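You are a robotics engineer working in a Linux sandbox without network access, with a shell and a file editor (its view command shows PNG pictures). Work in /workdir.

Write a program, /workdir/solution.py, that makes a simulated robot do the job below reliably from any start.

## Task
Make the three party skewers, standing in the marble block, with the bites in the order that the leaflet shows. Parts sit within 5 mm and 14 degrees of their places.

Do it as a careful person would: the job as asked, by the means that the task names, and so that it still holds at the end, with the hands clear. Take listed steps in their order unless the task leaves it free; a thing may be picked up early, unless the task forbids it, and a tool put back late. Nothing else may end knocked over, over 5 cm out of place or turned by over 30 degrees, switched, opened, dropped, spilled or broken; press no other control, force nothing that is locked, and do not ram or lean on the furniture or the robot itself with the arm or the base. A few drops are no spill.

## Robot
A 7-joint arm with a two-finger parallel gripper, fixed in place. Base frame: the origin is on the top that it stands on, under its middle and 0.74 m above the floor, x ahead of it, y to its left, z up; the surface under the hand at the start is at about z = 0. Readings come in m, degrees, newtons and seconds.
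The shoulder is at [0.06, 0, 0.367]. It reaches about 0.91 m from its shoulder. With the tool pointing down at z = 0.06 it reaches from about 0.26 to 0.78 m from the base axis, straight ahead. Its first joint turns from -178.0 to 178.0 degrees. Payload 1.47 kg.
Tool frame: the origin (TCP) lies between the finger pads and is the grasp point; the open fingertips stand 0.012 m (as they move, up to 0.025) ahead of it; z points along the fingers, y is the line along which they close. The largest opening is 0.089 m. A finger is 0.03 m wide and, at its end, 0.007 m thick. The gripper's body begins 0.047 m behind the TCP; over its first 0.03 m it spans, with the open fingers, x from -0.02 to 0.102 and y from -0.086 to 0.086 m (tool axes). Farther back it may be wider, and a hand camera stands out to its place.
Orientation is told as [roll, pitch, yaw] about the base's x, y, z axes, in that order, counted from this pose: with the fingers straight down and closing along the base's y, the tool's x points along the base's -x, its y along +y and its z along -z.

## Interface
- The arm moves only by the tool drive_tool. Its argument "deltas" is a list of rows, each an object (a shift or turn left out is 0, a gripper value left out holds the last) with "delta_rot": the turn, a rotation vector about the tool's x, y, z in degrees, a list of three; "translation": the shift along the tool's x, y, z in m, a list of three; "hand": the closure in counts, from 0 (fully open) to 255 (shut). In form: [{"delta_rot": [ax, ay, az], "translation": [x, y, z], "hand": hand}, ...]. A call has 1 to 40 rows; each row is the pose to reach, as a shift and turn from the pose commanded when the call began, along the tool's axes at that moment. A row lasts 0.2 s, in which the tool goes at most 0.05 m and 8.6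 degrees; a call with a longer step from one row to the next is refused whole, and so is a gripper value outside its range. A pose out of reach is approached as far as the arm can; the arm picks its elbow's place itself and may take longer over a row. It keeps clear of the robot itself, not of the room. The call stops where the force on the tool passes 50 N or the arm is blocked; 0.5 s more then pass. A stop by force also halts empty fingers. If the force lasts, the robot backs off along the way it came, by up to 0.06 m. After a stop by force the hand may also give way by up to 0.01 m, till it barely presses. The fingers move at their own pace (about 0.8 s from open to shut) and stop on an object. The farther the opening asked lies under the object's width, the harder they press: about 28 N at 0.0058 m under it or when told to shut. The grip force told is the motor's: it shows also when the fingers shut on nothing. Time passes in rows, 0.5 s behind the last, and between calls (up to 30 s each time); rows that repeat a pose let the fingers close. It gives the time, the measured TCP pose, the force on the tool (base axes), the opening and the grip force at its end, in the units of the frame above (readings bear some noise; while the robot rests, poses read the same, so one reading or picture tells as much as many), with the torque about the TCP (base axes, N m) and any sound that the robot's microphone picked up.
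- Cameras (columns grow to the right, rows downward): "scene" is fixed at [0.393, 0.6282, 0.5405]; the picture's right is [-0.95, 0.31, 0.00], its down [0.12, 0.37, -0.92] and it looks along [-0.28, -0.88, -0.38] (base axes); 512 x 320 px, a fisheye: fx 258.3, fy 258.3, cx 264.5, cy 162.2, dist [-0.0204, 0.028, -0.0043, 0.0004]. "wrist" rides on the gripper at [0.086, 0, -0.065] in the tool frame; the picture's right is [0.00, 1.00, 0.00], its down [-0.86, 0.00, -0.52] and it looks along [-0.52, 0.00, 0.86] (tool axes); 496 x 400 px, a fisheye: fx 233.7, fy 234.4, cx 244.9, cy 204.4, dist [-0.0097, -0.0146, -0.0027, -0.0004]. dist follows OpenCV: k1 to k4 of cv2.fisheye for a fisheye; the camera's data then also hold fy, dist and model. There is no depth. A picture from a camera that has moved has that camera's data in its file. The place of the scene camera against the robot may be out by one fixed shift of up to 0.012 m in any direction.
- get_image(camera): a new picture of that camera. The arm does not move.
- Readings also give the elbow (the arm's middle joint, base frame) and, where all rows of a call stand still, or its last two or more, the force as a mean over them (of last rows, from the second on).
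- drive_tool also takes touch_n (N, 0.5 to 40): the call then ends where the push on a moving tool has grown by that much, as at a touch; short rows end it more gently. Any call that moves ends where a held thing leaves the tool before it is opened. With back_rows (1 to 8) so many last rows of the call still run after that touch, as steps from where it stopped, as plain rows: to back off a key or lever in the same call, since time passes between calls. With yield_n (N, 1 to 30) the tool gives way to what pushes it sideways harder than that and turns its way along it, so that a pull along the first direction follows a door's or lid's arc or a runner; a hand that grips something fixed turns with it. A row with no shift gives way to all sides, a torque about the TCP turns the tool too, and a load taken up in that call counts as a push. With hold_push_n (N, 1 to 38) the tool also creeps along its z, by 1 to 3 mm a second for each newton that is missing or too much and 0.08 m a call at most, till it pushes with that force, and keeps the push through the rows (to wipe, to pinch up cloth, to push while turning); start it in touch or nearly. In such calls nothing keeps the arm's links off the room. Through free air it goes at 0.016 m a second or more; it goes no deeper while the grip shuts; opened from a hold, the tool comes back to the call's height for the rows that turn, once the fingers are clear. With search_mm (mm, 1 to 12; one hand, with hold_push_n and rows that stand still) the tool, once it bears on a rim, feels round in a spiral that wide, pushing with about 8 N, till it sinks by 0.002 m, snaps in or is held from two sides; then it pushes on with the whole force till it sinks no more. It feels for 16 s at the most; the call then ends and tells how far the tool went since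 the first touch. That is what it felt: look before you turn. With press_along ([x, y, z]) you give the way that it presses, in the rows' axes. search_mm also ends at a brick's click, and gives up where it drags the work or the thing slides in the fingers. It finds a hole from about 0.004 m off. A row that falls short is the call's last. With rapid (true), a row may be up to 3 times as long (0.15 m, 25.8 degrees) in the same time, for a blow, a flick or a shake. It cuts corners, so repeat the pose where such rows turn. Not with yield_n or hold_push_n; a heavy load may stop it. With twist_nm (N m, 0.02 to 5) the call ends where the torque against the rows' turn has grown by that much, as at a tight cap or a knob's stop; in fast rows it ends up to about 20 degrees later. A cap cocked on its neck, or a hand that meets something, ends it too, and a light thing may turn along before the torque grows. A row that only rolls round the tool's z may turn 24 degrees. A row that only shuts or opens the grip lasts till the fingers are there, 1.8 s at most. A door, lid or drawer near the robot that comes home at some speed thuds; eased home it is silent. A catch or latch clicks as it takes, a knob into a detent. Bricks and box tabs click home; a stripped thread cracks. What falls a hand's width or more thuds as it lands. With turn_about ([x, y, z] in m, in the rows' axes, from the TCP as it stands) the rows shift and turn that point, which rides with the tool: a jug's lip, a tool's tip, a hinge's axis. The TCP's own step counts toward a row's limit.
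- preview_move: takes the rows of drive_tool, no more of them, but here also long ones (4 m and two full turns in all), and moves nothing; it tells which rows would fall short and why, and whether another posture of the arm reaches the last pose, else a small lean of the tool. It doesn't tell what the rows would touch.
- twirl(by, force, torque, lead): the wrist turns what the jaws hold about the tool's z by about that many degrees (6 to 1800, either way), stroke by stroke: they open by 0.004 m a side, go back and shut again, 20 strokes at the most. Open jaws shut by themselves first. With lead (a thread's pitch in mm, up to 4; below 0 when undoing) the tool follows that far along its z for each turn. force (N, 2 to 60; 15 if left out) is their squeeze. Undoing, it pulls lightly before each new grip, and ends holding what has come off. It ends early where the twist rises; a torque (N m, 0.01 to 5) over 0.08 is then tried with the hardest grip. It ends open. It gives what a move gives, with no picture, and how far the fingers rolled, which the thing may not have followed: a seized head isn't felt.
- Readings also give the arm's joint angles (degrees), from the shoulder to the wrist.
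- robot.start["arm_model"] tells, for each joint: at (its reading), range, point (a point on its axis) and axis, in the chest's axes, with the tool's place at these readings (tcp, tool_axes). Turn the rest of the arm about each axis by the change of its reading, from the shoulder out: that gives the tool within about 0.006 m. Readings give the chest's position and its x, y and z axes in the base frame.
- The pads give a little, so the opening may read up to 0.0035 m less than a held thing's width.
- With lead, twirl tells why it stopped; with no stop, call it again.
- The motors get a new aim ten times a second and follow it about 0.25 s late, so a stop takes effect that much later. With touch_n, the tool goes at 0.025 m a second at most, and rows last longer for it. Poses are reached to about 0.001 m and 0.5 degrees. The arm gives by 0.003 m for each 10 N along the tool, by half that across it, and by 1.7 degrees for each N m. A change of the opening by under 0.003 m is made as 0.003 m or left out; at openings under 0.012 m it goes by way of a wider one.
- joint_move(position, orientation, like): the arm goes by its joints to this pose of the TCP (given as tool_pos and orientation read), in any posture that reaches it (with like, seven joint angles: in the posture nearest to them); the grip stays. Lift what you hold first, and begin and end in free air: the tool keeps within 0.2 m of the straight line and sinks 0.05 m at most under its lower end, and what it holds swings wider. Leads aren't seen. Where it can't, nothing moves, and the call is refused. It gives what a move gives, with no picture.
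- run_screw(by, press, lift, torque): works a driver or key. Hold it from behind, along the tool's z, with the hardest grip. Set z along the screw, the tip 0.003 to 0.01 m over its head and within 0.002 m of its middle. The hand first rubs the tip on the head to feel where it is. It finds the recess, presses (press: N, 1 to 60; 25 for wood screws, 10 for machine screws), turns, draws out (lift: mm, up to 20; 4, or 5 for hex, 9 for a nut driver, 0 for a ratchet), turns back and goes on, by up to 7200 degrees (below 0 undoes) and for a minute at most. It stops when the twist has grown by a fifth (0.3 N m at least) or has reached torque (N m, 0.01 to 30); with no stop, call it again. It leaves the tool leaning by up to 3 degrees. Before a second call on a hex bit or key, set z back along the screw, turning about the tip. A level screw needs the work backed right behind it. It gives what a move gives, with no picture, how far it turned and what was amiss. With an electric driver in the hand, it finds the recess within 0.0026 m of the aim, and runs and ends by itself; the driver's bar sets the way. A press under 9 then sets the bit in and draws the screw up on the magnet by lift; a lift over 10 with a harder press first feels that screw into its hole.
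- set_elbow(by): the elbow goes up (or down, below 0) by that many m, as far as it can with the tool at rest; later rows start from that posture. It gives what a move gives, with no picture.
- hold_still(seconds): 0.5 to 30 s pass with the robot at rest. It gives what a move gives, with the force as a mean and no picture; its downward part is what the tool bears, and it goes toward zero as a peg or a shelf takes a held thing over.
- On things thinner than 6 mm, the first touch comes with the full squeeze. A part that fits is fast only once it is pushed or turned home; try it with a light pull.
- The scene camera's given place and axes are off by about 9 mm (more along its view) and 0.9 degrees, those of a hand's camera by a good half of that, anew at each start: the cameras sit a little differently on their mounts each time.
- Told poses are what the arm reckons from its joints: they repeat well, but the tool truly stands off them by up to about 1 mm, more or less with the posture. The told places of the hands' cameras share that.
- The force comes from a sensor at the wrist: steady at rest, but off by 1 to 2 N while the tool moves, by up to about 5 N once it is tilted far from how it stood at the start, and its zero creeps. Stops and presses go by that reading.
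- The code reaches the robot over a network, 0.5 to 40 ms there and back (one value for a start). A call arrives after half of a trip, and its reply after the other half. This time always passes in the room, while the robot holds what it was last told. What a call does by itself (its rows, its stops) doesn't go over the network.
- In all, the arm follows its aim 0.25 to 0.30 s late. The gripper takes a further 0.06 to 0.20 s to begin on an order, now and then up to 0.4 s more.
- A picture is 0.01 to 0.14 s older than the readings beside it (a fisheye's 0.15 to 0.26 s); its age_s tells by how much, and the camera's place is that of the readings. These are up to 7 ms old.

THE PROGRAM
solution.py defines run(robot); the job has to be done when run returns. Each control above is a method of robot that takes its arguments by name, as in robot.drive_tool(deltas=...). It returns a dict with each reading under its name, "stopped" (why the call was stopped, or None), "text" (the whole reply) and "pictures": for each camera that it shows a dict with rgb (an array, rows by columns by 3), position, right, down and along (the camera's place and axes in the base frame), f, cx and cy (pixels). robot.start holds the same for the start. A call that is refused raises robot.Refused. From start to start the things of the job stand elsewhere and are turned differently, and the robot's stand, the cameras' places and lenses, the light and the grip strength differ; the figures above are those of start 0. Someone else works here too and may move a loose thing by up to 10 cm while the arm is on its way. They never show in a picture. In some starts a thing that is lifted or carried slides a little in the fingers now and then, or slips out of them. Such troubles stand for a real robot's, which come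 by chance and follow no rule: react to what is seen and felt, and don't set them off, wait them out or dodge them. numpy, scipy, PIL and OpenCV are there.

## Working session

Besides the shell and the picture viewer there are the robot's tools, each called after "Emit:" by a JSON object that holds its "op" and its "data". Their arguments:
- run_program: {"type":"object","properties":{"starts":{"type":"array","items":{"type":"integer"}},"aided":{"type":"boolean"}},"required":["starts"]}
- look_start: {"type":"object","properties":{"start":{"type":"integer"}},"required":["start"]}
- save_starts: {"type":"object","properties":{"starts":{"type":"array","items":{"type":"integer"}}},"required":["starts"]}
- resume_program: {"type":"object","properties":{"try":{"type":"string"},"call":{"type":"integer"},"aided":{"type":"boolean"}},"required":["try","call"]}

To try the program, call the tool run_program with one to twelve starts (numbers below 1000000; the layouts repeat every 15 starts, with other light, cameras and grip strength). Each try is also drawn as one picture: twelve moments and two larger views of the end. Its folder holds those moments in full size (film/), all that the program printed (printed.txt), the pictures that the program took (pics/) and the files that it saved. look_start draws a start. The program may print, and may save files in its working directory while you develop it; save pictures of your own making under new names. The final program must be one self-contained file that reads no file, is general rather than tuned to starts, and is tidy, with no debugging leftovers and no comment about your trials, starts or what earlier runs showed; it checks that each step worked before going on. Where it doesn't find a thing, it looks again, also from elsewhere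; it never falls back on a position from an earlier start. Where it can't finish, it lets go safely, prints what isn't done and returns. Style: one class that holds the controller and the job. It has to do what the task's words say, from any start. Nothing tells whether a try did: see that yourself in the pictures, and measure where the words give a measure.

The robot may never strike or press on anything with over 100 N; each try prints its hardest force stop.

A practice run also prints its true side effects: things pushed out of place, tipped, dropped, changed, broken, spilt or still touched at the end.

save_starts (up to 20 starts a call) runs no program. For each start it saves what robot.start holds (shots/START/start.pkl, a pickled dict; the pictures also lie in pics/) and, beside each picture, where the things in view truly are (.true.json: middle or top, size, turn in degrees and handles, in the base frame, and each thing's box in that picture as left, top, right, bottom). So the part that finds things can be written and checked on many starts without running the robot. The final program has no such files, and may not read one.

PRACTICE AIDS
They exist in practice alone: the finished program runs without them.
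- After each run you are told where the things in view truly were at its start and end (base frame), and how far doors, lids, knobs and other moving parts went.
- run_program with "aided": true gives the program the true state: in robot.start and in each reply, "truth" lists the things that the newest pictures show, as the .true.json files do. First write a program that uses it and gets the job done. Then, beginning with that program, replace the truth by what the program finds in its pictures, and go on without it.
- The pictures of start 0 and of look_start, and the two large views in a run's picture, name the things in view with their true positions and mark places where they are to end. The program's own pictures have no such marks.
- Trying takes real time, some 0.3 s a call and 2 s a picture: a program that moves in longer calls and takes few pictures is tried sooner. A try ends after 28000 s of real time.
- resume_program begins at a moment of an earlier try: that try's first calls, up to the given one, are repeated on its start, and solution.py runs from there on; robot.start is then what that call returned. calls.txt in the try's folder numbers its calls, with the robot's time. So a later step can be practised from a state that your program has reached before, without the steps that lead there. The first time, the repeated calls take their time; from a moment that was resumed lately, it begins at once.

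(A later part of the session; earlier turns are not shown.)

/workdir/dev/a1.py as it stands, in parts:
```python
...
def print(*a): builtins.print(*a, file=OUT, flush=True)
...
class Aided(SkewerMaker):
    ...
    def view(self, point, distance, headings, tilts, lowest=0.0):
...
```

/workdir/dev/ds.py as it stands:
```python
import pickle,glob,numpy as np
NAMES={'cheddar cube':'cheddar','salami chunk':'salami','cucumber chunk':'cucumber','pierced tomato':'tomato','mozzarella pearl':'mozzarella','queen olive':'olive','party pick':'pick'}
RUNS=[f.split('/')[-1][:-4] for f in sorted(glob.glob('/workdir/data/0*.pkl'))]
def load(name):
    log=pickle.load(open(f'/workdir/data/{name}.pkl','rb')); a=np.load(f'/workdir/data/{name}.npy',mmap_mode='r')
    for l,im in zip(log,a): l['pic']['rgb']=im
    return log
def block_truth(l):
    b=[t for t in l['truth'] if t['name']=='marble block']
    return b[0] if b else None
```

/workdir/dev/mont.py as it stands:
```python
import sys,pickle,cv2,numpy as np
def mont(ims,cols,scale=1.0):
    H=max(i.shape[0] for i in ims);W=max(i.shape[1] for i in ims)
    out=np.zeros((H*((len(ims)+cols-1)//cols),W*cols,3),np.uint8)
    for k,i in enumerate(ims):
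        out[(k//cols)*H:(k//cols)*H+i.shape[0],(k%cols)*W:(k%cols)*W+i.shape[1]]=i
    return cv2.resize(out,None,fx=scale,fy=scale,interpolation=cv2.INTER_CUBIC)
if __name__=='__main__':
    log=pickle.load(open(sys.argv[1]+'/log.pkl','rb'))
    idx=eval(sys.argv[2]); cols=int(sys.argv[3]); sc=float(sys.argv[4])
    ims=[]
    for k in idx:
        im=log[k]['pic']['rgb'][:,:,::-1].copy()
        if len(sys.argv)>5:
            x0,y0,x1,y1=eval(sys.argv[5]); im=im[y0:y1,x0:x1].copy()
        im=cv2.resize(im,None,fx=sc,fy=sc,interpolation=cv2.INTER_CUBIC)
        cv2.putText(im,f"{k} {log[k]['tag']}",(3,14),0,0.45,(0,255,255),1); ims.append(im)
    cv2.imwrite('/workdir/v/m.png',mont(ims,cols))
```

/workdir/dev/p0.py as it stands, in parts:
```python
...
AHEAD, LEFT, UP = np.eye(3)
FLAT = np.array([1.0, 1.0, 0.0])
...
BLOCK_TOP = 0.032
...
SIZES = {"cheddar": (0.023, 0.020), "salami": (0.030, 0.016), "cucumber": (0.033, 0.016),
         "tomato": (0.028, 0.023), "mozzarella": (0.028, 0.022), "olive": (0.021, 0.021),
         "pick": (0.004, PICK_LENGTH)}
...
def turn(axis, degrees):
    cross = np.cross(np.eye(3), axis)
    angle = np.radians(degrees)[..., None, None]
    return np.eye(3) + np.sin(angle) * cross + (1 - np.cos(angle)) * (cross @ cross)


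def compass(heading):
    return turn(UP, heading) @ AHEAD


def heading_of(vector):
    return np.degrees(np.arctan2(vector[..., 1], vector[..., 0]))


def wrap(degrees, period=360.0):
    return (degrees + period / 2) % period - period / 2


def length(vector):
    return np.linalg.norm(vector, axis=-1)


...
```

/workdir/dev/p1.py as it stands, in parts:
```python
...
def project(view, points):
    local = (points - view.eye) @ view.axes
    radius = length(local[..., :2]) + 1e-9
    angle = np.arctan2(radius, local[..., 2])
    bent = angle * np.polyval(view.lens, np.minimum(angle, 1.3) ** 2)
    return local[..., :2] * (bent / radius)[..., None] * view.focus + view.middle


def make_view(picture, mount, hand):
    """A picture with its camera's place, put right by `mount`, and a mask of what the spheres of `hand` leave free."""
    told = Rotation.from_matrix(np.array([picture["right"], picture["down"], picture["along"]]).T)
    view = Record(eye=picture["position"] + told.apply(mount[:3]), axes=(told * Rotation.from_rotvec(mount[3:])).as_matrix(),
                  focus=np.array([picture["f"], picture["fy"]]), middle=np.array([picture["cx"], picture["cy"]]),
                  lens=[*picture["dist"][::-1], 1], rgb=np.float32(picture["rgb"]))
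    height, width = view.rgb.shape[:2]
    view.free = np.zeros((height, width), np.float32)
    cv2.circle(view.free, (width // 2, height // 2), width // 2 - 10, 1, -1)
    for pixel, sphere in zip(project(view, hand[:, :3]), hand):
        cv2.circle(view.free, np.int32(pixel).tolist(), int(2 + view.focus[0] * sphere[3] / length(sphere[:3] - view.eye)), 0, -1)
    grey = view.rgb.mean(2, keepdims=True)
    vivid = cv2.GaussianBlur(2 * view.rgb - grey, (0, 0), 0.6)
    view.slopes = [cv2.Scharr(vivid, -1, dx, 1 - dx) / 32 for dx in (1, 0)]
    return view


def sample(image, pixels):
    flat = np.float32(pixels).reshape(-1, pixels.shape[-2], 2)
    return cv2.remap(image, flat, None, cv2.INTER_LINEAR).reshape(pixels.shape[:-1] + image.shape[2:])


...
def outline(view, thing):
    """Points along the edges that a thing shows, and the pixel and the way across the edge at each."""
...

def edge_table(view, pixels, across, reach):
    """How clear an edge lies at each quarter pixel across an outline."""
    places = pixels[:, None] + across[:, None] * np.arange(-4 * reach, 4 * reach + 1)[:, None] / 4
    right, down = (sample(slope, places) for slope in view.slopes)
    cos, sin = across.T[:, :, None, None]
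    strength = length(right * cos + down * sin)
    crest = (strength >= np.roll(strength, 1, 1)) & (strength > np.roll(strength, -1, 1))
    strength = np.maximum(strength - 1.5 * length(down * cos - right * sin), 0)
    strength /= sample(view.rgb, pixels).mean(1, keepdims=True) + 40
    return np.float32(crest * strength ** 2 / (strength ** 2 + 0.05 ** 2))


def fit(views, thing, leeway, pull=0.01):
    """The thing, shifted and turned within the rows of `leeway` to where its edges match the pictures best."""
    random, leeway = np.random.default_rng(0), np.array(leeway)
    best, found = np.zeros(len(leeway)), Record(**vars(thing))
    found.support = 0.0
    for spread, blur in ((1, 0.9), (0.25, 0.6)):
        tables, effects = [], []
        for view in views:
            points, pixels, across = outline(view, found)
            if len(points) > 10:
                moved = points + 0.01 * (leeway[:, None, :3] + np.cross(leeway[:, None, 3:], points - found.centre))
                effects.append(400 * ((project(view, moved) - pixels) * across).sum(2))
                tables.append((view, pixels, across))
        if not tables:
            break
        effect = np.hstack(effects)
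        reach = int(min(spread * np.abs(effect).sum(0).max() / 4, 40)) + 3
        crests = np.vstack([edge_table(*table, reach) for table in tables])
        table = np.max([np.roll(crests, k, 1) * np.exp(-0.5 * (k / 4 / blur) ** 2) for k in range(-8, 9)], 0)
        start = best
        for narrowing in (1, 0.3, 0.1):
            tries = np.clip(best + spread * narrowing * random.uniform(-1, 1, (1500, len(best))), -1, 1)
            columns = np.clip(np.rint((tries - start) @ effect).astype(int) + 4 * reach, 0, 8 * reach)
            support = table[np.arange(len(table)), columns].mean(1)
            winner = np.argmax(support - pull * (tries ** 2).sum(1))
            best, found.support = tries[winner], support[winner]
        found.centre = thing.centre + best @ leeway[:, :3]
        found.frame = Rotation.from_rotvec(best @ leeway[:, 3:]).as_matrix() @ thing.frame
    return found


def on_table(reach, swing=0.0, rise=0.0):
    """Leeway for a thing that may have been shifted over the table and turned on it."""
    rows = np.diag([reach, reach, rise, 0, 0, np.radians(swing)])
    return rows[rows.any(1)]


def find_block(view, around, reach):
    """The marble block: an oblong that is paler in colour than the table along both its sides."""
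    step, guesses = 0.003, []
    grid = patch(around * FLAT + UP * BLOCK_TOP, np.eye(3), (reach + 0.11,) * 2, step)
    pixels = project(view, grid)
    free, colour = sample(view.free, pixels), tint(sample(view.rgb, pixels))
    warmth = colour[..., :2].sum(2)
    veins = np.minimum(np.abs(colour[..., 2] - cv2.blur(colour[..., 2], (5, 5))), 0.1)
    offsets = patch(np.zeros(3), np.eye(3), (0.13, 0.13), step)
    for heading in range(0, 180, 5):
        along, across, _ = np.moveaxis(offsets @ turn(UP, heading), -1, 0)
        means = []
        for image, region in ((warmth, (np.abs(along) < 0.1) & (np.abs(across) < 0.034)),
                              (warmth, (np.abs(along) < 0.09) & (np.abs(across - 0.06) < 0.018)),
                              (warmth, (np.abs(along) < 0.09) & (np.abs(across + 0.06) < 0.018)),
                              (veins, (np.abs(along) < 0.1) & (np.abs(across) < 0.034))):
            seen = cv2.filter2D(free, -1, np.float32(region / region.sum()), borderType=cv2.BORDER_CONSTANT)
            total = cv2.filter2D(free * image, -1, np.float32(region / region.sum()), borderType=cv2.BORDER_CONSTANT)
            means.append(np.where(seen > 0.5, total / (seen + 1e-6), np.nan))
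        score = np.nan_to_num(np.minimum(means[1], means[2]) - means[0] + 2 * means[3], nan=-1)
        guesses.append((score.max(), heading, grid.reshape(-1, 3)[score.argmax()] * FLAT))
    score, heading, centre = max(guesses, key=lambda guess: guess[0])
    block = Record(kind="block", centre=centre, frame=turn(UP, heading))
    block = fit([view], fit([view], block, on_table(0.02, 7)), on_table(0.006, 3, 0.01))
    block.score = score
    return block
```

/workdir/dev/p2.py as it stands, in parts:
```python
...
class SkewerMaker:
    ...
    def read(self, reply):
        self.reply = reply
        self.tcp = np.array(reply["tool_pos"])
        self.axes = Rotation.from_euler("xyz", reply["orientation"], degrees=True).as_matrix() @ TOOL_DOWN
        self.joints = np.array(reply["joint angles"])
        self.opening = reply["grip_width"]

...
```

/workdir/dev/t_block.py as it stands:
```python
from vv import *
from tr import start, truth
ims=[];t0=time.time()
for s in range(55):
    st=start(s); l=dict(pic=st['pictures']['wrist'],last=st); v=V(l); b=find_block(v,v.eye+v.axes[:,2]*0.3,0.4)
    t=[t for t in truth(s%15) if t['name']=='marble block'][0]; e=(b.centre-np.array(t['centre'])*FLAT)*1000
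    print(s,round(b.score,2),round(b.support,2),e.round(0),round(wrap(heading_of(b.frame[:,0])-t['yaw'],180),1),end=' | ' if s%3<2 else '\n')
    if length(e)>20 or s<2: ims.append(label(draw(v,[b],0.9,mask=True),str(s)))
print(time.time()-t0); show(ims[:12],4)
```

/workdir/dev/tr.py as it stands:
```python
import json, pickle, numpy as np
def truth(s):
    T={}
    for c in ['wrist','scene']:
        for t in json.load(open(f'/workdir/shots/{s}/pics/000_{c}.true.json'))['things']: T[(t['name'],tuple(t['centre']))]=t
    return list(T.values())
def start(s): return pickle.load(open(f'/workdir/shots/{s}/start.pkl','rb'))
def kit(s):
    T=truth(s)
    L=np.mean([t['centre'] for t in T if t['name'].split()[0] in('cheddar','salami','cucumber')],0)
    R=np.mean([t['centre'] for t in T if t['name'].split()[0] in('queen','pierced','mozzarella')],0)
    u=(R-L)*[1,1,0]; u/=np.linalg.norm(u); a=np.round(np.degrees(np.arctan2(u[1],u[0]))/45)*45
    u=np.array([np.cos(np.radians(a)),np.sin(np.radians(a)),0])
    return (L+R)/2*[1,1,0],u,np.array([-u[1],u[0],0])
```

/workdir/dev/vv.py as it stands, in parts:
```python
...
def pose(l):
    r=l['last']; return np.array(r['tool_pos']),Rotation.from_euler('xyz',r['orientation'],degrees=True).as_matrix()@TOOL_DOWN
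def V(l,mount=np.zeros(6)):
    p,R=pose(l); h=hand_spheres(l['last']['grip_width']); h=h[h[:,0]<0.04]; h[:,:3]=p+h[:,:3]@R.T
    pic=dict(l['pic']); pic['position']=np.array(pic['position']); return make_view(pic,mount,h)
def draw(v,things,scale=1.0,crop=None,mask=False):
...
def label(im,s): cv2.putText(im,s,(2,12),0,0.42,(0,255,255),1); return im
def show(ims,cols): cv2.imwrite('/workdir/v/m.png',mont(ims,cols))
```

View /workdir/v/m.png

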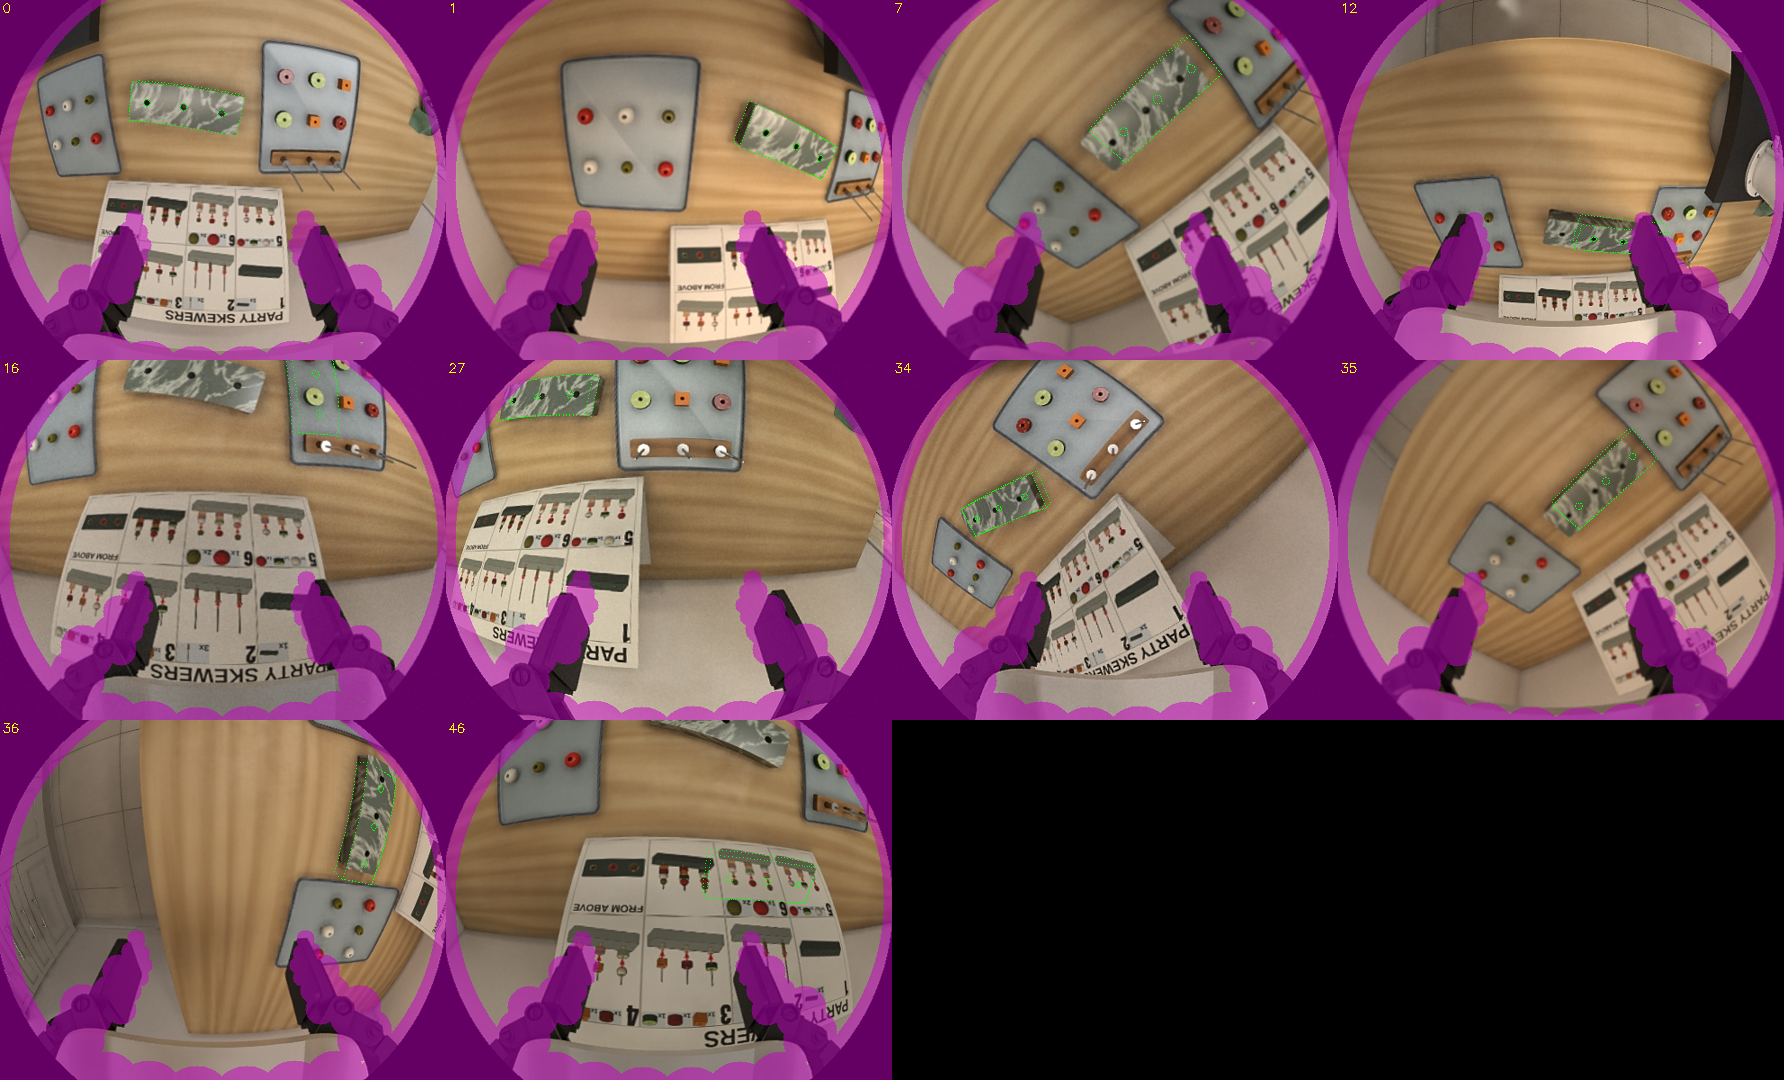

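```bash
cd /workdir/dev && python3 - <<'E'
s=open('p1.py').read()
s=s.replace("""    for pixel, sphere in zip(project""","""    view.free[height * 7 // 8:] = 0
    for pixel, sphere in zip(project""")
i=s.index('def fit('); j=s.index('def on_table')
s=s[:i]+'''def fit(views, thing, leeway, pull=0.01):
    """The thing, shifted and turned within the rows of `leeway` to where its edges match the pictures best."""
    random, leeway = np.random.default_rng(0), np.array(leeway)
    found = Record(**{**vars(thing), "support": 0.0})
    leaders = np.zeros((1, len(leeway)))
    for spreads in ((1, 0.2), (0.12, 0.04)):
        traces = [(view, *outline(view, found)) for view in views]
        traces = [trace for trace in traces if len(trace[1]) > 10]
        if not traces:
            break
        effect = np.hstack([100 * ((project(view, points + 0.01 * (leeway[:, None, :3] + np.cross(
            leeway[:, None, 3:], points - found.centre))) - pixels) * across).sum(2) for view, points, pixels, across in traces])
        span, start = length(effect.T).max(), leaders[0]
        reach = int(min(1.5 * spreads[0] * span, 50)) + 3
        crests = np.vstack([edge_table(view, pixels, across, reach) for view, _, pixels, across in traces])
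        for spread in spreads:
            blur = np.clip(spread * span / 12, 0.6, 2.5)
            shifts = np.arange(-int(10 * blur), int(10 * blur) + 1)
            table = np.max([np.roll(crests, k, 1) * np.exp(-0.5 * (k / 4 / blur) ** 2) for k in shifts], 0)
            tries = np.resize(leaders, (2000, len(leeway))) + spread * random.uniform(-1, 1, (2000, len(leeway)))
            columns = np.clip(np.rint(4 * (tries - start) @ effect).astype(int) + 4 * reach, 0, 8 * reach)
            support = table[np.arange(len(table)), columns].mean(1)
            ranks = np.argsort(pull * (tries ** 2).sum(1) - support)
            leaders, found.support = tries[ranks[:8 if spread == 1 else 1]], support[ranks[0]]
        found.centre = thing.centre + leaders[0] @ leeway[:, :3]
        found.frame = Rotation.from_rotvec(leaders[0] @ leeway[:, 3:]).as_matrix() @ thing.frame
    return found


'''+s[j:]
s=s.replace("fit([view], fit([view], block, on_table(0.02, 7)), on_table(0.006, 3, 0.01))","fit([view], fit([view], block, on_table(0.035, 7)), on_table(0.008, 3, 0.012))")
open('p1.py','w').write(s)
E
python3 t_block.py | tr '|' '\n' | awk '{print $1":"$3}' | tr '\n' ' '
```

```text
0:0.58 1:0.62 2:0.63 3:0.71 4:0.64 5:0.62 6:0.63 7:0.37 8:0.64 9:0.63 10:0.41 11:0.61 12:0.32 13:0.57 14:0.66 15:0.65 16:0.29 17:0.48 18:0.72 19:0.56 20:0.6 21:0.54 22:0.59 23:0.61 24:0.64 25:0.41 26:0.58 27:0.67 28:0.53 29:0.56 30:0.67 31:0.59 32:0.64 33:0.64 34:0.6 35:0.56 36:0.69 37:0.63 38:0.6 39:0.59 40:0.55 41:0.63 42:0.63 43:0.63 44:0.61 45:0.63 46:0.21 47:0.67 48:0.66 49:0.57 50:0.34 51:0.62 52:0.48 53:0.5 54:0.56 68.52594089508057: 
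```

View /workdir/v/m.png

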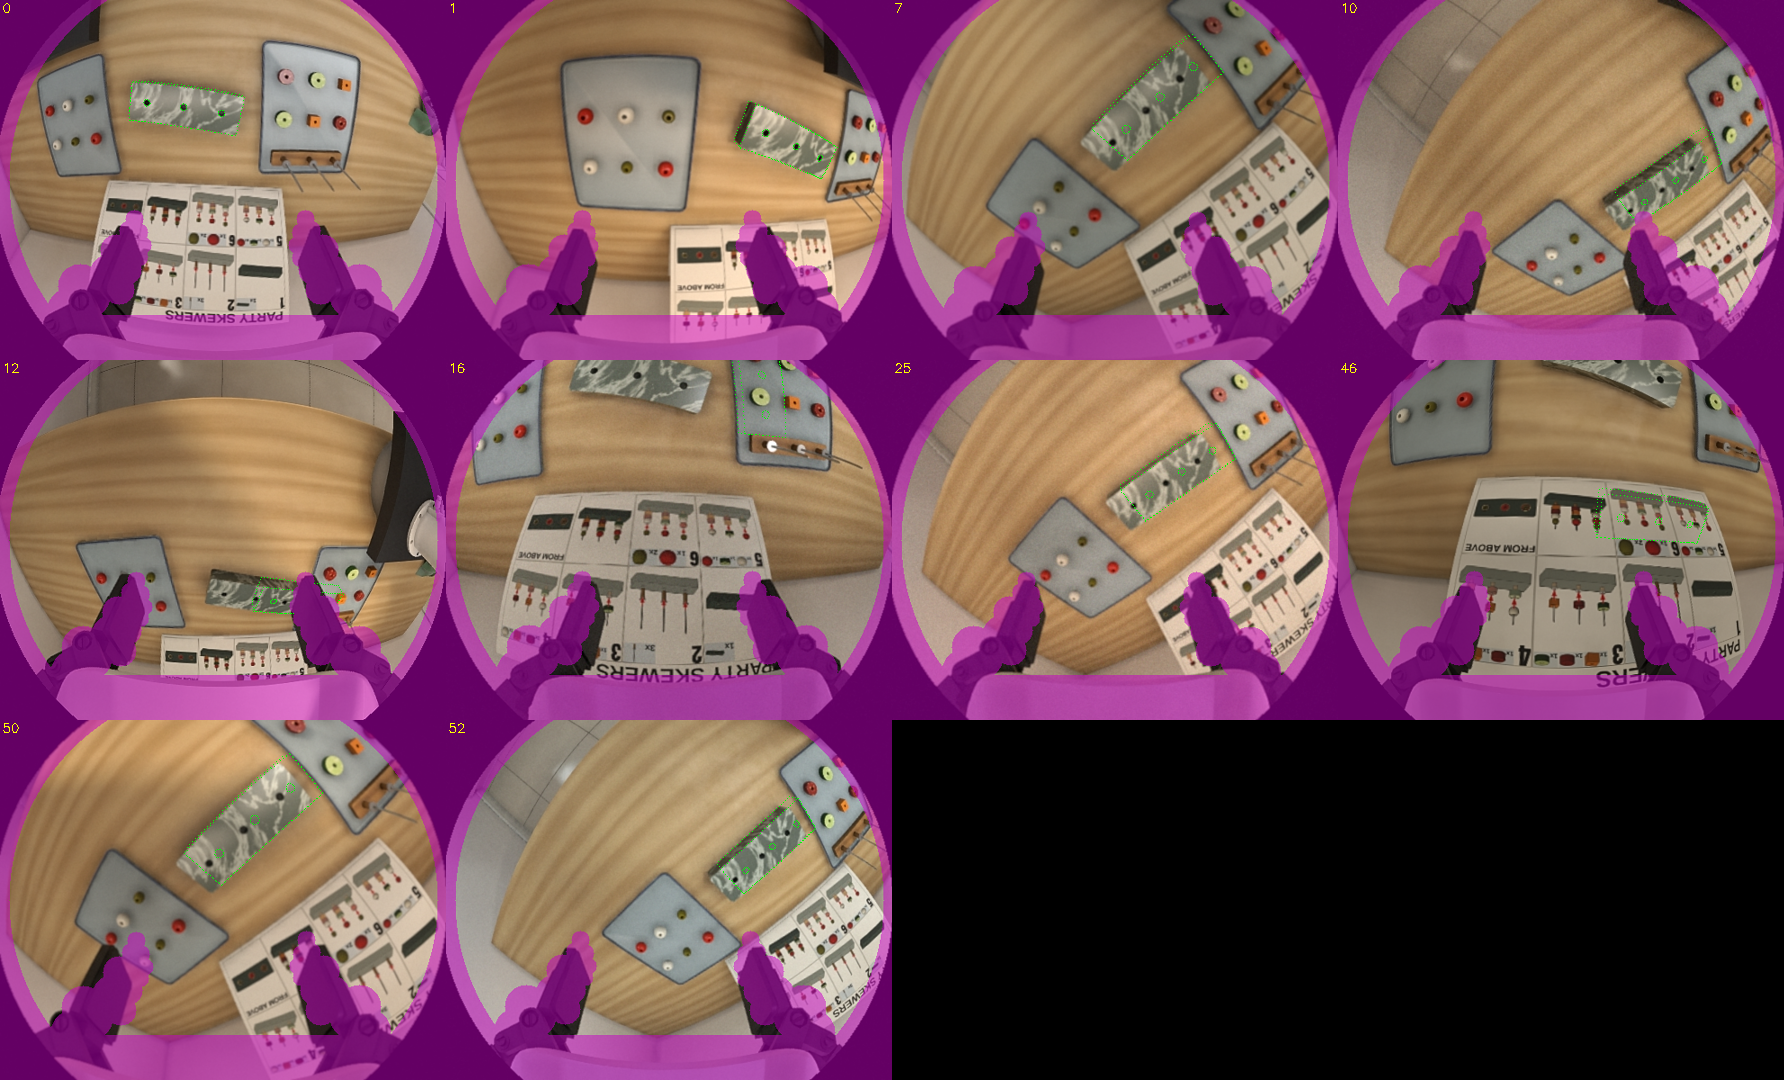

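```bash
cd /workdir/dev && python3 - <<'E'
s=open('p1.py').read()
i=s.index('    grey = view.rgb.mean'); j=s.index('def sample')
s=s[:i]+'''    view.edges = [edge_map(view.rgb, blur) for blur in (1.3, 0.5)]
    return view


def edge_map(rgb, blur):
    """Products of the picture's slopes, at twice its size, from which the contrast across any line follows."""
    grey = rgb.mean(2)
    vivid = cv2.resize(2 * rgb - grey[..., None], None, fx=2, fy=2, interpolation=cv2.INTER_CUBIC)
    vivid = cv2.GaussianBlur(vivid, (0, 0), 2 * blur)
    right, down = (cv2.Scharr(vivid, -1, dx, 1 - dx) * (0.5 + blur) / 16 for dx in (1, 0))
    light = cv2.resize(cv2.GaussianBlur(grey, (0, 0), 4), None, fx=2, fy=2) + 30
    return np.dstack([(right ** 2).sum(2), (down ** 2).sum(2), (right * down).sum(2)]) / light[..., None] ** 2


'''+s[j:]
i=s.index('def edge_table('); j=s.index('def on_table')
s=s[:i]+'''def clarity(edges, pixels, across):
    """From 0 to 1, how clear an edge runs through each pixel at right angles to `across`."""
    xx, yy, xy = np.moveaxis(sample(edges, 2 * pixels + 0.5), -1, 0)
    cos, sin = np.moveaxis(np.float32(across), -1, 0)
    power = np.abs(xx * cos ** 2 + yy * sin ** 2 + 2 * xy * cos * sin)
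    contrast = np.maximum(np.sqrt(power) - 1.5 * np.sqrt(np.abs(xx + yy - power)) - 0.01, 0)
    return contrast / (contrast + 0.06)


def fit(views, thing, leeway, pull=0.01):
    """The thing, shifted and turned within the rows of `leeway` to where its edges match the pictures best."""
    random, leeway = np.random.default_rng(0), np.array(leeway)
    found = Record(**{**vars(thing), "support": 0.0})
    leaders = np.zeros((1, len(leeway)))
    for spread, count, sharp, kept in ((1, 2500, 0, 10), (0.2, 800, 0, 3), (0.1, 500, 1, 1), (0.03, 300, 1, 1)):
        tries = np.resize(leaders, (count, len(leeway))) + spread * random.uniform(-1, 1, (count, len(leeway)))
        marks = []
        for view in views:
            points, pixels, across = outline(view, found)
            if len(points) > 10:
                nudges = leeway[:, None, :3] + np.cross(leeway[:, None, 3:], points - found.centre)
                effect = 100 * (project(view, points + 0.01 * nudges) - pixels)
                marks.append(clarity(view.edges[sharp], pixels + np.tensordot(tries - leaders[0], effect, 1), across))
        if not marks:
            break
        support = np.hstack(marks).mean(1)
        ranks = np.argsort(pull * (tries ** 2).sum(1) - support)
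        leaders, found.support = tries[ranks[:kept]], support[ranks[0]]
        found.centre = thing.centre + leaders[0] @ leeway[:, :3]
        found.frame = Rotation.from_rotvec(leaders[0] @ leeway[:, 3:]).as_matrix() @ thing.frame
    return found


'''+s[j:]
s=s.replace("on_table(0.035, 7)","on_table(0.03, 5)")
open('p1.py','w').write(s)
E
python3 t_block.py | tr '|' '\n' | awk '{print $1":"$3}' | tr '\n' ' '
```

```text
0:0.62 1:0.66 2:0.65 3:0.73 4:0.66 5:0.6 6:0.6 7:0.55 8:0.65 9:0.66 10:0.62 11:0.63 12:0.45 13:0.63 14:0.67 15:0.67 16:0.28 17:0.58 18:0.71 19:0.58 20:0.64 21:0.62 22:0.6 23:0.63 24:0.64 25:0.61 26:0.58 27:0.66 28:0.6 29:0.57 30:0.66 31:0.65 32:0.65 33:0.67 34:0.62 35:0.6 36:0.71 37:0.65 38:0.62 39:0.59 40:0.59 41:0.63 42:0.63 43:0.67 44:0.61 45:0.66 46:0.26 47:0.68 48:0.68 49:0.6 50:0.6 51:0.64 52:0.65 53:0.55 54:0.59 72.6320652961731: 
```

View /workdir/v/m.png

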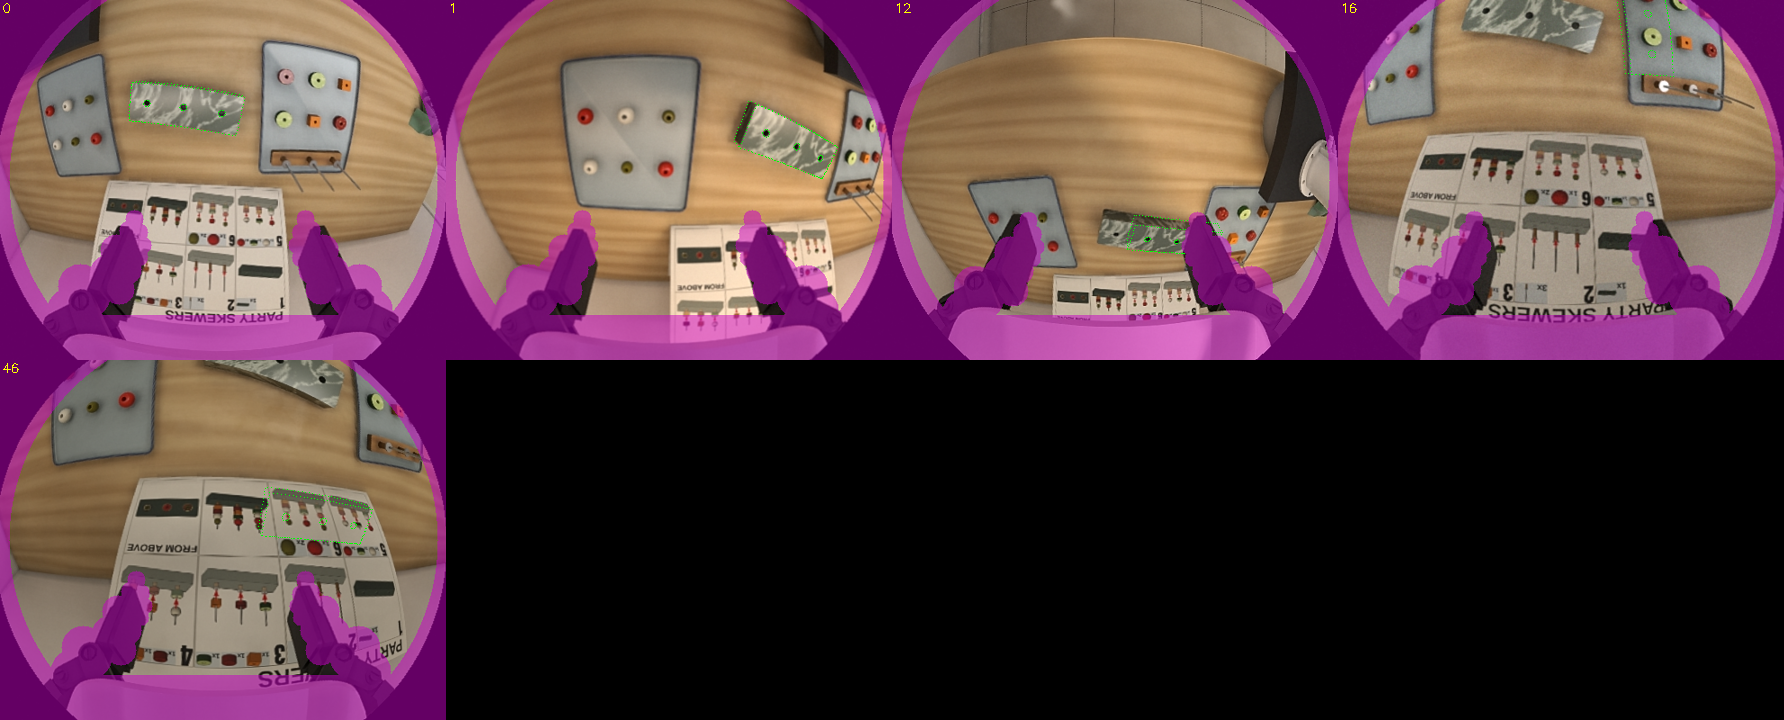

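```bash
cd /workdir/dev && cat >> p1.py <<'E'
def solve_mount(pictures, sightings, marks):
    """The camera's true place on the hand, from where the block's `marks` were seen; it may have been moved between."""
    places, stands = [], []
    for block in sightings:
        if not places or length(block.centre[:2] - places[-1][:2]) > 0.025:
            places.append(np.r_[block.centre[:2], heading_of(block.frame[:, 0])])
        stands.append(len(places) - 1)
    seen = [project(view, block.centre + marks @ block.frame.T) for view, block in zip(pictures, sightings)]

    def misses(guess):
        found = [guess[:6] / [0.02, 0.02, 0.02, 0.04, 0.04, 0.04]]
        for view, stand, pixels in zip(pictures, stands, seen):
            x, y, heading = guess[6 + 3 * stand:9 + 3 * stand]
            found.append((project(mounted(view, guess[:6]), [x, y, 0] + marks @ turn(UP, heading).T) - pixels).ravel())
        return np.concatenate(found)

    best = least_squares(misses, np.r_[np.zeros(6), np.ravel(places)], loss="cauchy", x_scale="jac")
    return best.x[:6], np.median(np.abs(best.fun[6:])), best.x[-3:]


def mounted(view, mount):
    return Record(**{**vars(view), "eye": view.eye + view.axes @ mount[:3], "axes": view.axes @ Rotation.from_rotvec(mount[3:]).as_matrix()})


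E
cat > t_cal.py <<'E'
from vv import *
M={}
marks=np.array([[x,y,BLOCK_TOP] for x in(-.09,0,.09) for y in(-.03,.03)])
for r in RUNS:
    log=load(r); L=[l for l in log if l['tag'] in('cal',)]+[log[0]]; L=L[-1:]+L[:-1]; views=[V(l) for l in L]; t0=time.time()
    bt=block_truth(L[0]); S=[]; b=Record(centre=np.array(bt['centre'])*FLAT,frame=turn(UP,bt['yaw']))
    for v in views:
        n=find_block(v,b.centre,0.1); 
        if n.frame[:,0]@b.frame[:,0]<0: n.frame=n.frame@turn(UP,180)
        b=n; S.append(n)
    s0=[round(s.support,2) for s in S]
    m,res,pl=solve_mount(views,S,marks); views2=[mounted(v,m) for v in views]
    S2=[fit([v],fit([v],Record(kind='block',centre=s.centre*FLAT,frame=s.frame),on_table(0.012,2)),on_table(0.002,1,0.003)) for v,s in zip(views2,S)]
    m2,res2,pl=solve_mount(views2,S2,marks); mt=m+m2; M[r]=mt; bt=block_truth(L[-1])
    print(r[4:],len(L),'sup',min(s0),round(min(s.support for s in S2),2),'m',mt[:3]*1000,np.degrees(mt[3:]),'d',m2[:3]*1000,'res %.2f %.2f'%(res,res2),'blk',(pl[:2]-bt['centre'][:2])*1000,round(wrap(pl[2]-bt['yaw'],180),1),'%.0fs'%(time.time()-t0))
pickle.dump(M,open('/workdir/data/mounts.p','wb'))
E
python3 t_cal.py
```

```text
start10 7 sup 0.54 0.56 m [  1.19  -2.85 -10.35] [ 0.5   0.86 -0.27] d [-0.45  0.38 -0.22] res 0.24 0.17 blk [0.66 0.14] 0.6 4s
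start19 7 sup 0.6 0.59 m [-2.31  1.65 -4.97] [-0.56  0.73 -0.1 ] d [ 0.06 -0.32  0.01] res 0.34 0.20 blk [-0.4  0.8] 0.3 4s
start2 7 sup 0.4 0.39 m [ -0.02   3.72 -14.34] [ 0.53 -0.34 -0.32] d [-0.06 -0.19 -0.89] res 0.31 0.18 blk [0.69 0.4 ] 0.3 4s
start31 5 sup 0.59 0.6 m [ 1.83  1.82 -0.33] [-0.16  0.1  -0.15] d [-0.07 -0.08  0.26] res 0.12 0.08 blk [-0.39  1.1 ] 0.3 3s
start33 7 sup 0.59 0.61 m [-4.23  3.88  3.86] [ 0.14  0.2  -0.07] d [-0.05  0.45 -0.08] res 0.15 0.09 blk [0.45 0.63] 0.6 4s
start6 6 sup 0.11 0.11 m [ 6.92 -0.96  8.77] [-0.41 -0.59  0.91] d [-0.32 -0.46  0.28] res 0.23 0.17 blk [-0.74 -1.23] -0.5 4s
start8 5 sup 0.6 0.61 m [4.85 5.23 1.69] [-0.01  0.07  0.1 ] d [-0.39  0.34 -0.1 ] res 0.13 0.16 blk [-0.24  0.93] 0.4 3s
start31 1 sup 0.59 0.6 m [ 0.    0.28 -1.41] [-0.02  0.    0.  ] d [ 0.    0.08 -0.38] res 0.00 0.00 blk [-3.41 -1.29] 0.2 1s
start105 7 sup 0.58 0.59 m [-2.1  -7.15  0.96] [0.35 0.1  0.05] d [-0.45  0.26 -0.01] res 0.15 0.11 blk [ 0.14 -0.38] 0.6 4s
start106 5 sup 0.62 0.63 m [ 2.66 -1.79 -0.36] [ 0.5  -0.15  0.64] d [ 0.16  0.36 -0.02] res 0.16 0.15 blk [ 2.   -0.19] -0.4 3s
start107 7 sup 0.64 0.64 m [0.64 0.78 7.56] [0.1  0.25 0.11] d [-0.37 -0.09  0.26] res 0.16 0.13 blk [0.79 0.26] 0.4 4s
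start108 7 sup 0.6 0.61 m [-1.87 -3.13 -0.88] [-0.02  0.31 -0.17] d [-0.24  0.05  0.13] res 0.20 0.14 blk [ 0.21 -0.1 ] 0.7 4s
start109 7 sup 0.65 0.65 m [ 0.33 -2.38  5.58] [-0.2   0.01  0.02] d [0.05 0.07 0.11] res 0.26 0.17 blk [0.71 0.88] -0.0 4s
start110 7 sup 0.57 0.58 m [-0.26 -1.28 -8.33] [-0.02  0.    0.05] d [-0.17  0.1   0.06] res 0.24 0.20 blk [0.71 1.17] -0.0 4s
start111 7 sup 0.59 0.6 m [-2.57 -0.72 -5.32] [ 0.43  0.18 -0.05] d [ 0.35  0.52 -0.18] res 0.20 0.18 blk [-1.25 -0.54] 1.0 4s
start112 7 sup 0.6 0.62 m [1.58 0.75 3.04] [-0.06  0.21 -0.04] d [-0.21 -0.18  0.23] res 0.23 0.16 blk [ 0.53 -0.43] -0.2 4s
start114 7 sup 0.62 0.62 m [-2.09  3.04 -5.15] [ 0.11 -0.19  0.92] d [-0.45  0.09  0.19] res 0.21 0.19 blk [-0.1   1.02] -1.0 4s
start116 7 sup 0.58 0.6 m [ 3.93  3.29 -0.99] [0.25 0.83 0.12] d [-0.41  0.12  0.14] res 0.26 0.21 blk [-0.03  0.47] 0.7 4s
start118 7 sup 0.59 0.6 m [1.83 0.28 8.55] [ 0.13  0.17 -0.17] d [-0.39  0.11  0.11] res 0.15 0.12 blk [-1.16 -1.11] -0.3 4s
start119 7 sup 0.56 0.57 m [ 1.39 -1.41 -1.97] [-0.47  0.39 -0.18] d [ 0.27 -0.26  0.06] res 0.29 0.20 blk [-0.41 -0.5 ] -0.2 4s
```

```bash
cd /workdir/dev && cat >> vv.py <<'E'
import os
MOUNTS=pickle.load(open('/workdir/data/mounts.p','rb')) if os.path.exists('/workdir/data/mounts.p') else {}
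RUNS=[r for r in RUNS if not r.startswith('013')]
def thing_of(t):
    k=NAMES.get(t['name'],'block'); c=np.array(t['centre'],float)
    if k=='block': c=c*FLAT
    elif c[2]<0.02: c[2]=0.004+SIZES[k][1]/2
    return Record(kind=k,centre=c,frame=turn(UP,t['yaw']))
def nearest(l,kind,p):
    c=[t for t in l['truth'] if NAMES.get(t['name'])==kind]
    return min(c,key=lambda t:length(np.array(t['centre'])-p),default=None)
def pmap(f,items):
    import multiprocessing as mp
    cv2.setNumThreads(1)
    with mp.Pool(2) as p: return p.map(f,items,1)
E
cat > t_bite.py <<'E'
from vv import *
def job(r):
    log=load(r); out=[]; rng=np.random.default_rng(1)
    for i,l in enumerate(log):
        if l['tag'] in('pre','at','grip'):
            p,R=pose(l); t=nearest(l,l['kind'],p+R[:,2]*(0.08 if l['tag']=='pre' else 0.02))
            if t is None: continue
            th=thing_of(t); v=V(l,MOUNTS[r]); g=Record(**vars(th)); g.centre=th.centre+rng.uniform(-.003,.003,3)*FLAT
            f=fit([v],g,on_table(0.006,8 if th.kind=='cheddar' else 0))
            h=compass(heading_of(R[:,1])); e=f.centre-th.centre
            out.append((r,i,th.kind,l['tag'],l['tilt']>=0,f.support,e@np.cross(h,UP)*1000,e@h*1000,f))
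    return out
if __name__=='__main__':
    O=sum(pmap(job,RUNS),[]); pickle.dump(O,open('/workdir/data/bite.p','wb'))
    for k in SIZES:
        for s in(True,False):
            line=[]
            for tag in('pre','at','grip'):
                a=np.array([o[5:8] for o in O if o[2:5]==(k,tag,s)])
                if len(a): line.append('%s n%d sup %.2f/%.2f x %+.1f±%.1f (%.1f) y %+.1f±%.1f'%(tag,len(a),a[:,0].min(),np.median(a[:,0]),a[:,1].mean(),a[:,1].std(),abs(a[:,1]).max(),a[:,2].mean(),a[:,2].std()))
            if line: print(k[:5],'+' if s else '-',' | '.join(line))
    W=sorted(O,key=lambda o:-np.hypot(o[6],o[7]))[:18]; ims=[]
    for o in W:
        l=load(o[0])[o[1]]; v=V(l,MOUNTS[o[0]]); ims.append(label(draw(v,[o[8]],3,100),'%s %d %s %.2f %.1f %.1f'%(o[0][9:],o[1],o[3],*o[5:8])))
    show(ims,6)
E
time python3 t_bite.py
```

```text
chedd + pre n15 sup 0.75/0.80 x +0.3±0.8 (1.7) y +0.2±0.8 | at n15 sup 0.77/0.80 x +0.3±0.6 (1.6) y +0.2±0.7 | grip n15 sup 0.70/0.74 x +0.2±0.7 (1.5) y +0.1±0.9
chedd - pre n21 sup 0.29/0.79 x -1.3±1.3 (4.8) y -0.3±1.3 | at n19 sup 0.64/0.75 x +0.6±1.3 (4.6) y -0.4±0.7 | grip n19 sup 0.58/0.71 x +0.4±1.8 (6.8) y +0.2±1.1
salam + pre n23 sup 0.74/0.80 x +0.2±0.6 (1.2) y +0.5±0.9 | at n23 sup 0.49/0.70 x +0.1±0.6 (1.2) y +0.4±0.8 | grip n22 sup 0.52/0.61 x -0.0±0.5 (0.9) y +0.2±1.0
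salam - pre n12 sup 0.64/0.71 x -1.1±1.1 (3.2) y -0.3±0.6 | at n12 sup 0.63/0.70 x +0.4±1.3 (2.5) y -0.2±0.7 | grip n12 sup 0.60/0.66 x +0.7±1.3 (2.8) y -0.0±0.9
cucum + pre n21 sup 0.59/0.72 x +0.4±0.8 (2.0) y +0.1±1.0 | at n21 sup 0.63/0.75 x +0.8±0.6 (1.9) y -0.1±0.9 | grip n20 sup 0.53/0.62 x +0.6±0.6 (1.7) y +0.2±1.1
cucum - pre n16 sup 0.72/0.78 x -0.4±1.1 (2.6) y -0.5±0.8 | at n16 sup 0.72/0.77 x +0.2±1.1 (2.1) y -0.4±0.7 | grip n16 sup 0.66/0.74 x +0.4±0.9 (1.7) y -0.7±0.6
tomat + pre n28 sup 0.80/0.83 x +0.6±1.0 (2.5) y +0.1±1.0 | at n28 sup 0.70/0.79 x +0.9±0.8 (2.3) y +0.2±0.8 | grip n27 sup 0.52/0.62 x +0.8±0.6 (1.9) y +0.1±0.8
tomat - pre n4 sup 0.76/0.77 x +0.3±1.2 (2.0) y -0.4±0.8 | at n4 sup 0.65/0.70 x +1.3±1.1 (2.7) y -0.2±0.6 | grip n3 sup 0.58/0.58 x +2.5±0.3 (2.8) y -0.2±0.7
mozza + pre n29 sup 0.54/0.68 x +0.5±0.7 (2.0) y +0.0±1.1 | at n29 sup 0.49/0.66 x +0.7±0.7 (2.4) y +0.1±0.8 | grip n28 sup 0.47/0.57 x +0.7±0.7 (2.4) y -0.0±0.8
mozza - pre n5 sup 0.37/0.40 x +2.4±1.8 (4.3) y -0.4±0.9 | at n5 sup 0.48/0.55 x +1.6±2.7 (6.7) y -0.3±0.8 | grip n5 sup 0.43/0.44 x +5.1±4.1 (9.5) y +0.2±1.2
olive + pre n26 sup 0.00/0.80 x +0.6±0.9 (2.4) y -0.2±0.9 | at n24 sup 0.47/0.65 x +0.7±0.7 (2.4) y +0.1±0.7 | grip n24 sup 0.36/0.56 x +0.7±0.8 (2.2) y +0.2±0.9
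olive - pre n5 sup 0.74/0.79 x -0.6±0.4 (0.9) y -0.3±0.7 | at n5 sup 0.59/0.64 x +0.1±1.2 (1.6) y +0.2±0.9 | grip n5 sup 0.52/0.59 x +0.2±1.0 (1.7) y -0.1±0.7
pick + pre n57 sup 0.37/0.53 x -0.3±1.0 (2.9) y -0.2±0.8 | at n57 sup 0.39/0.52 x -0.2±0.7 (1.8) y -0.1±0.8 | grip n57 sup 0.33/0.46 x -0.1±0.7 (1.7) y -0.2±0.9
real	1m14.352s
user	2m18.680s
sys	0m2.868s
```

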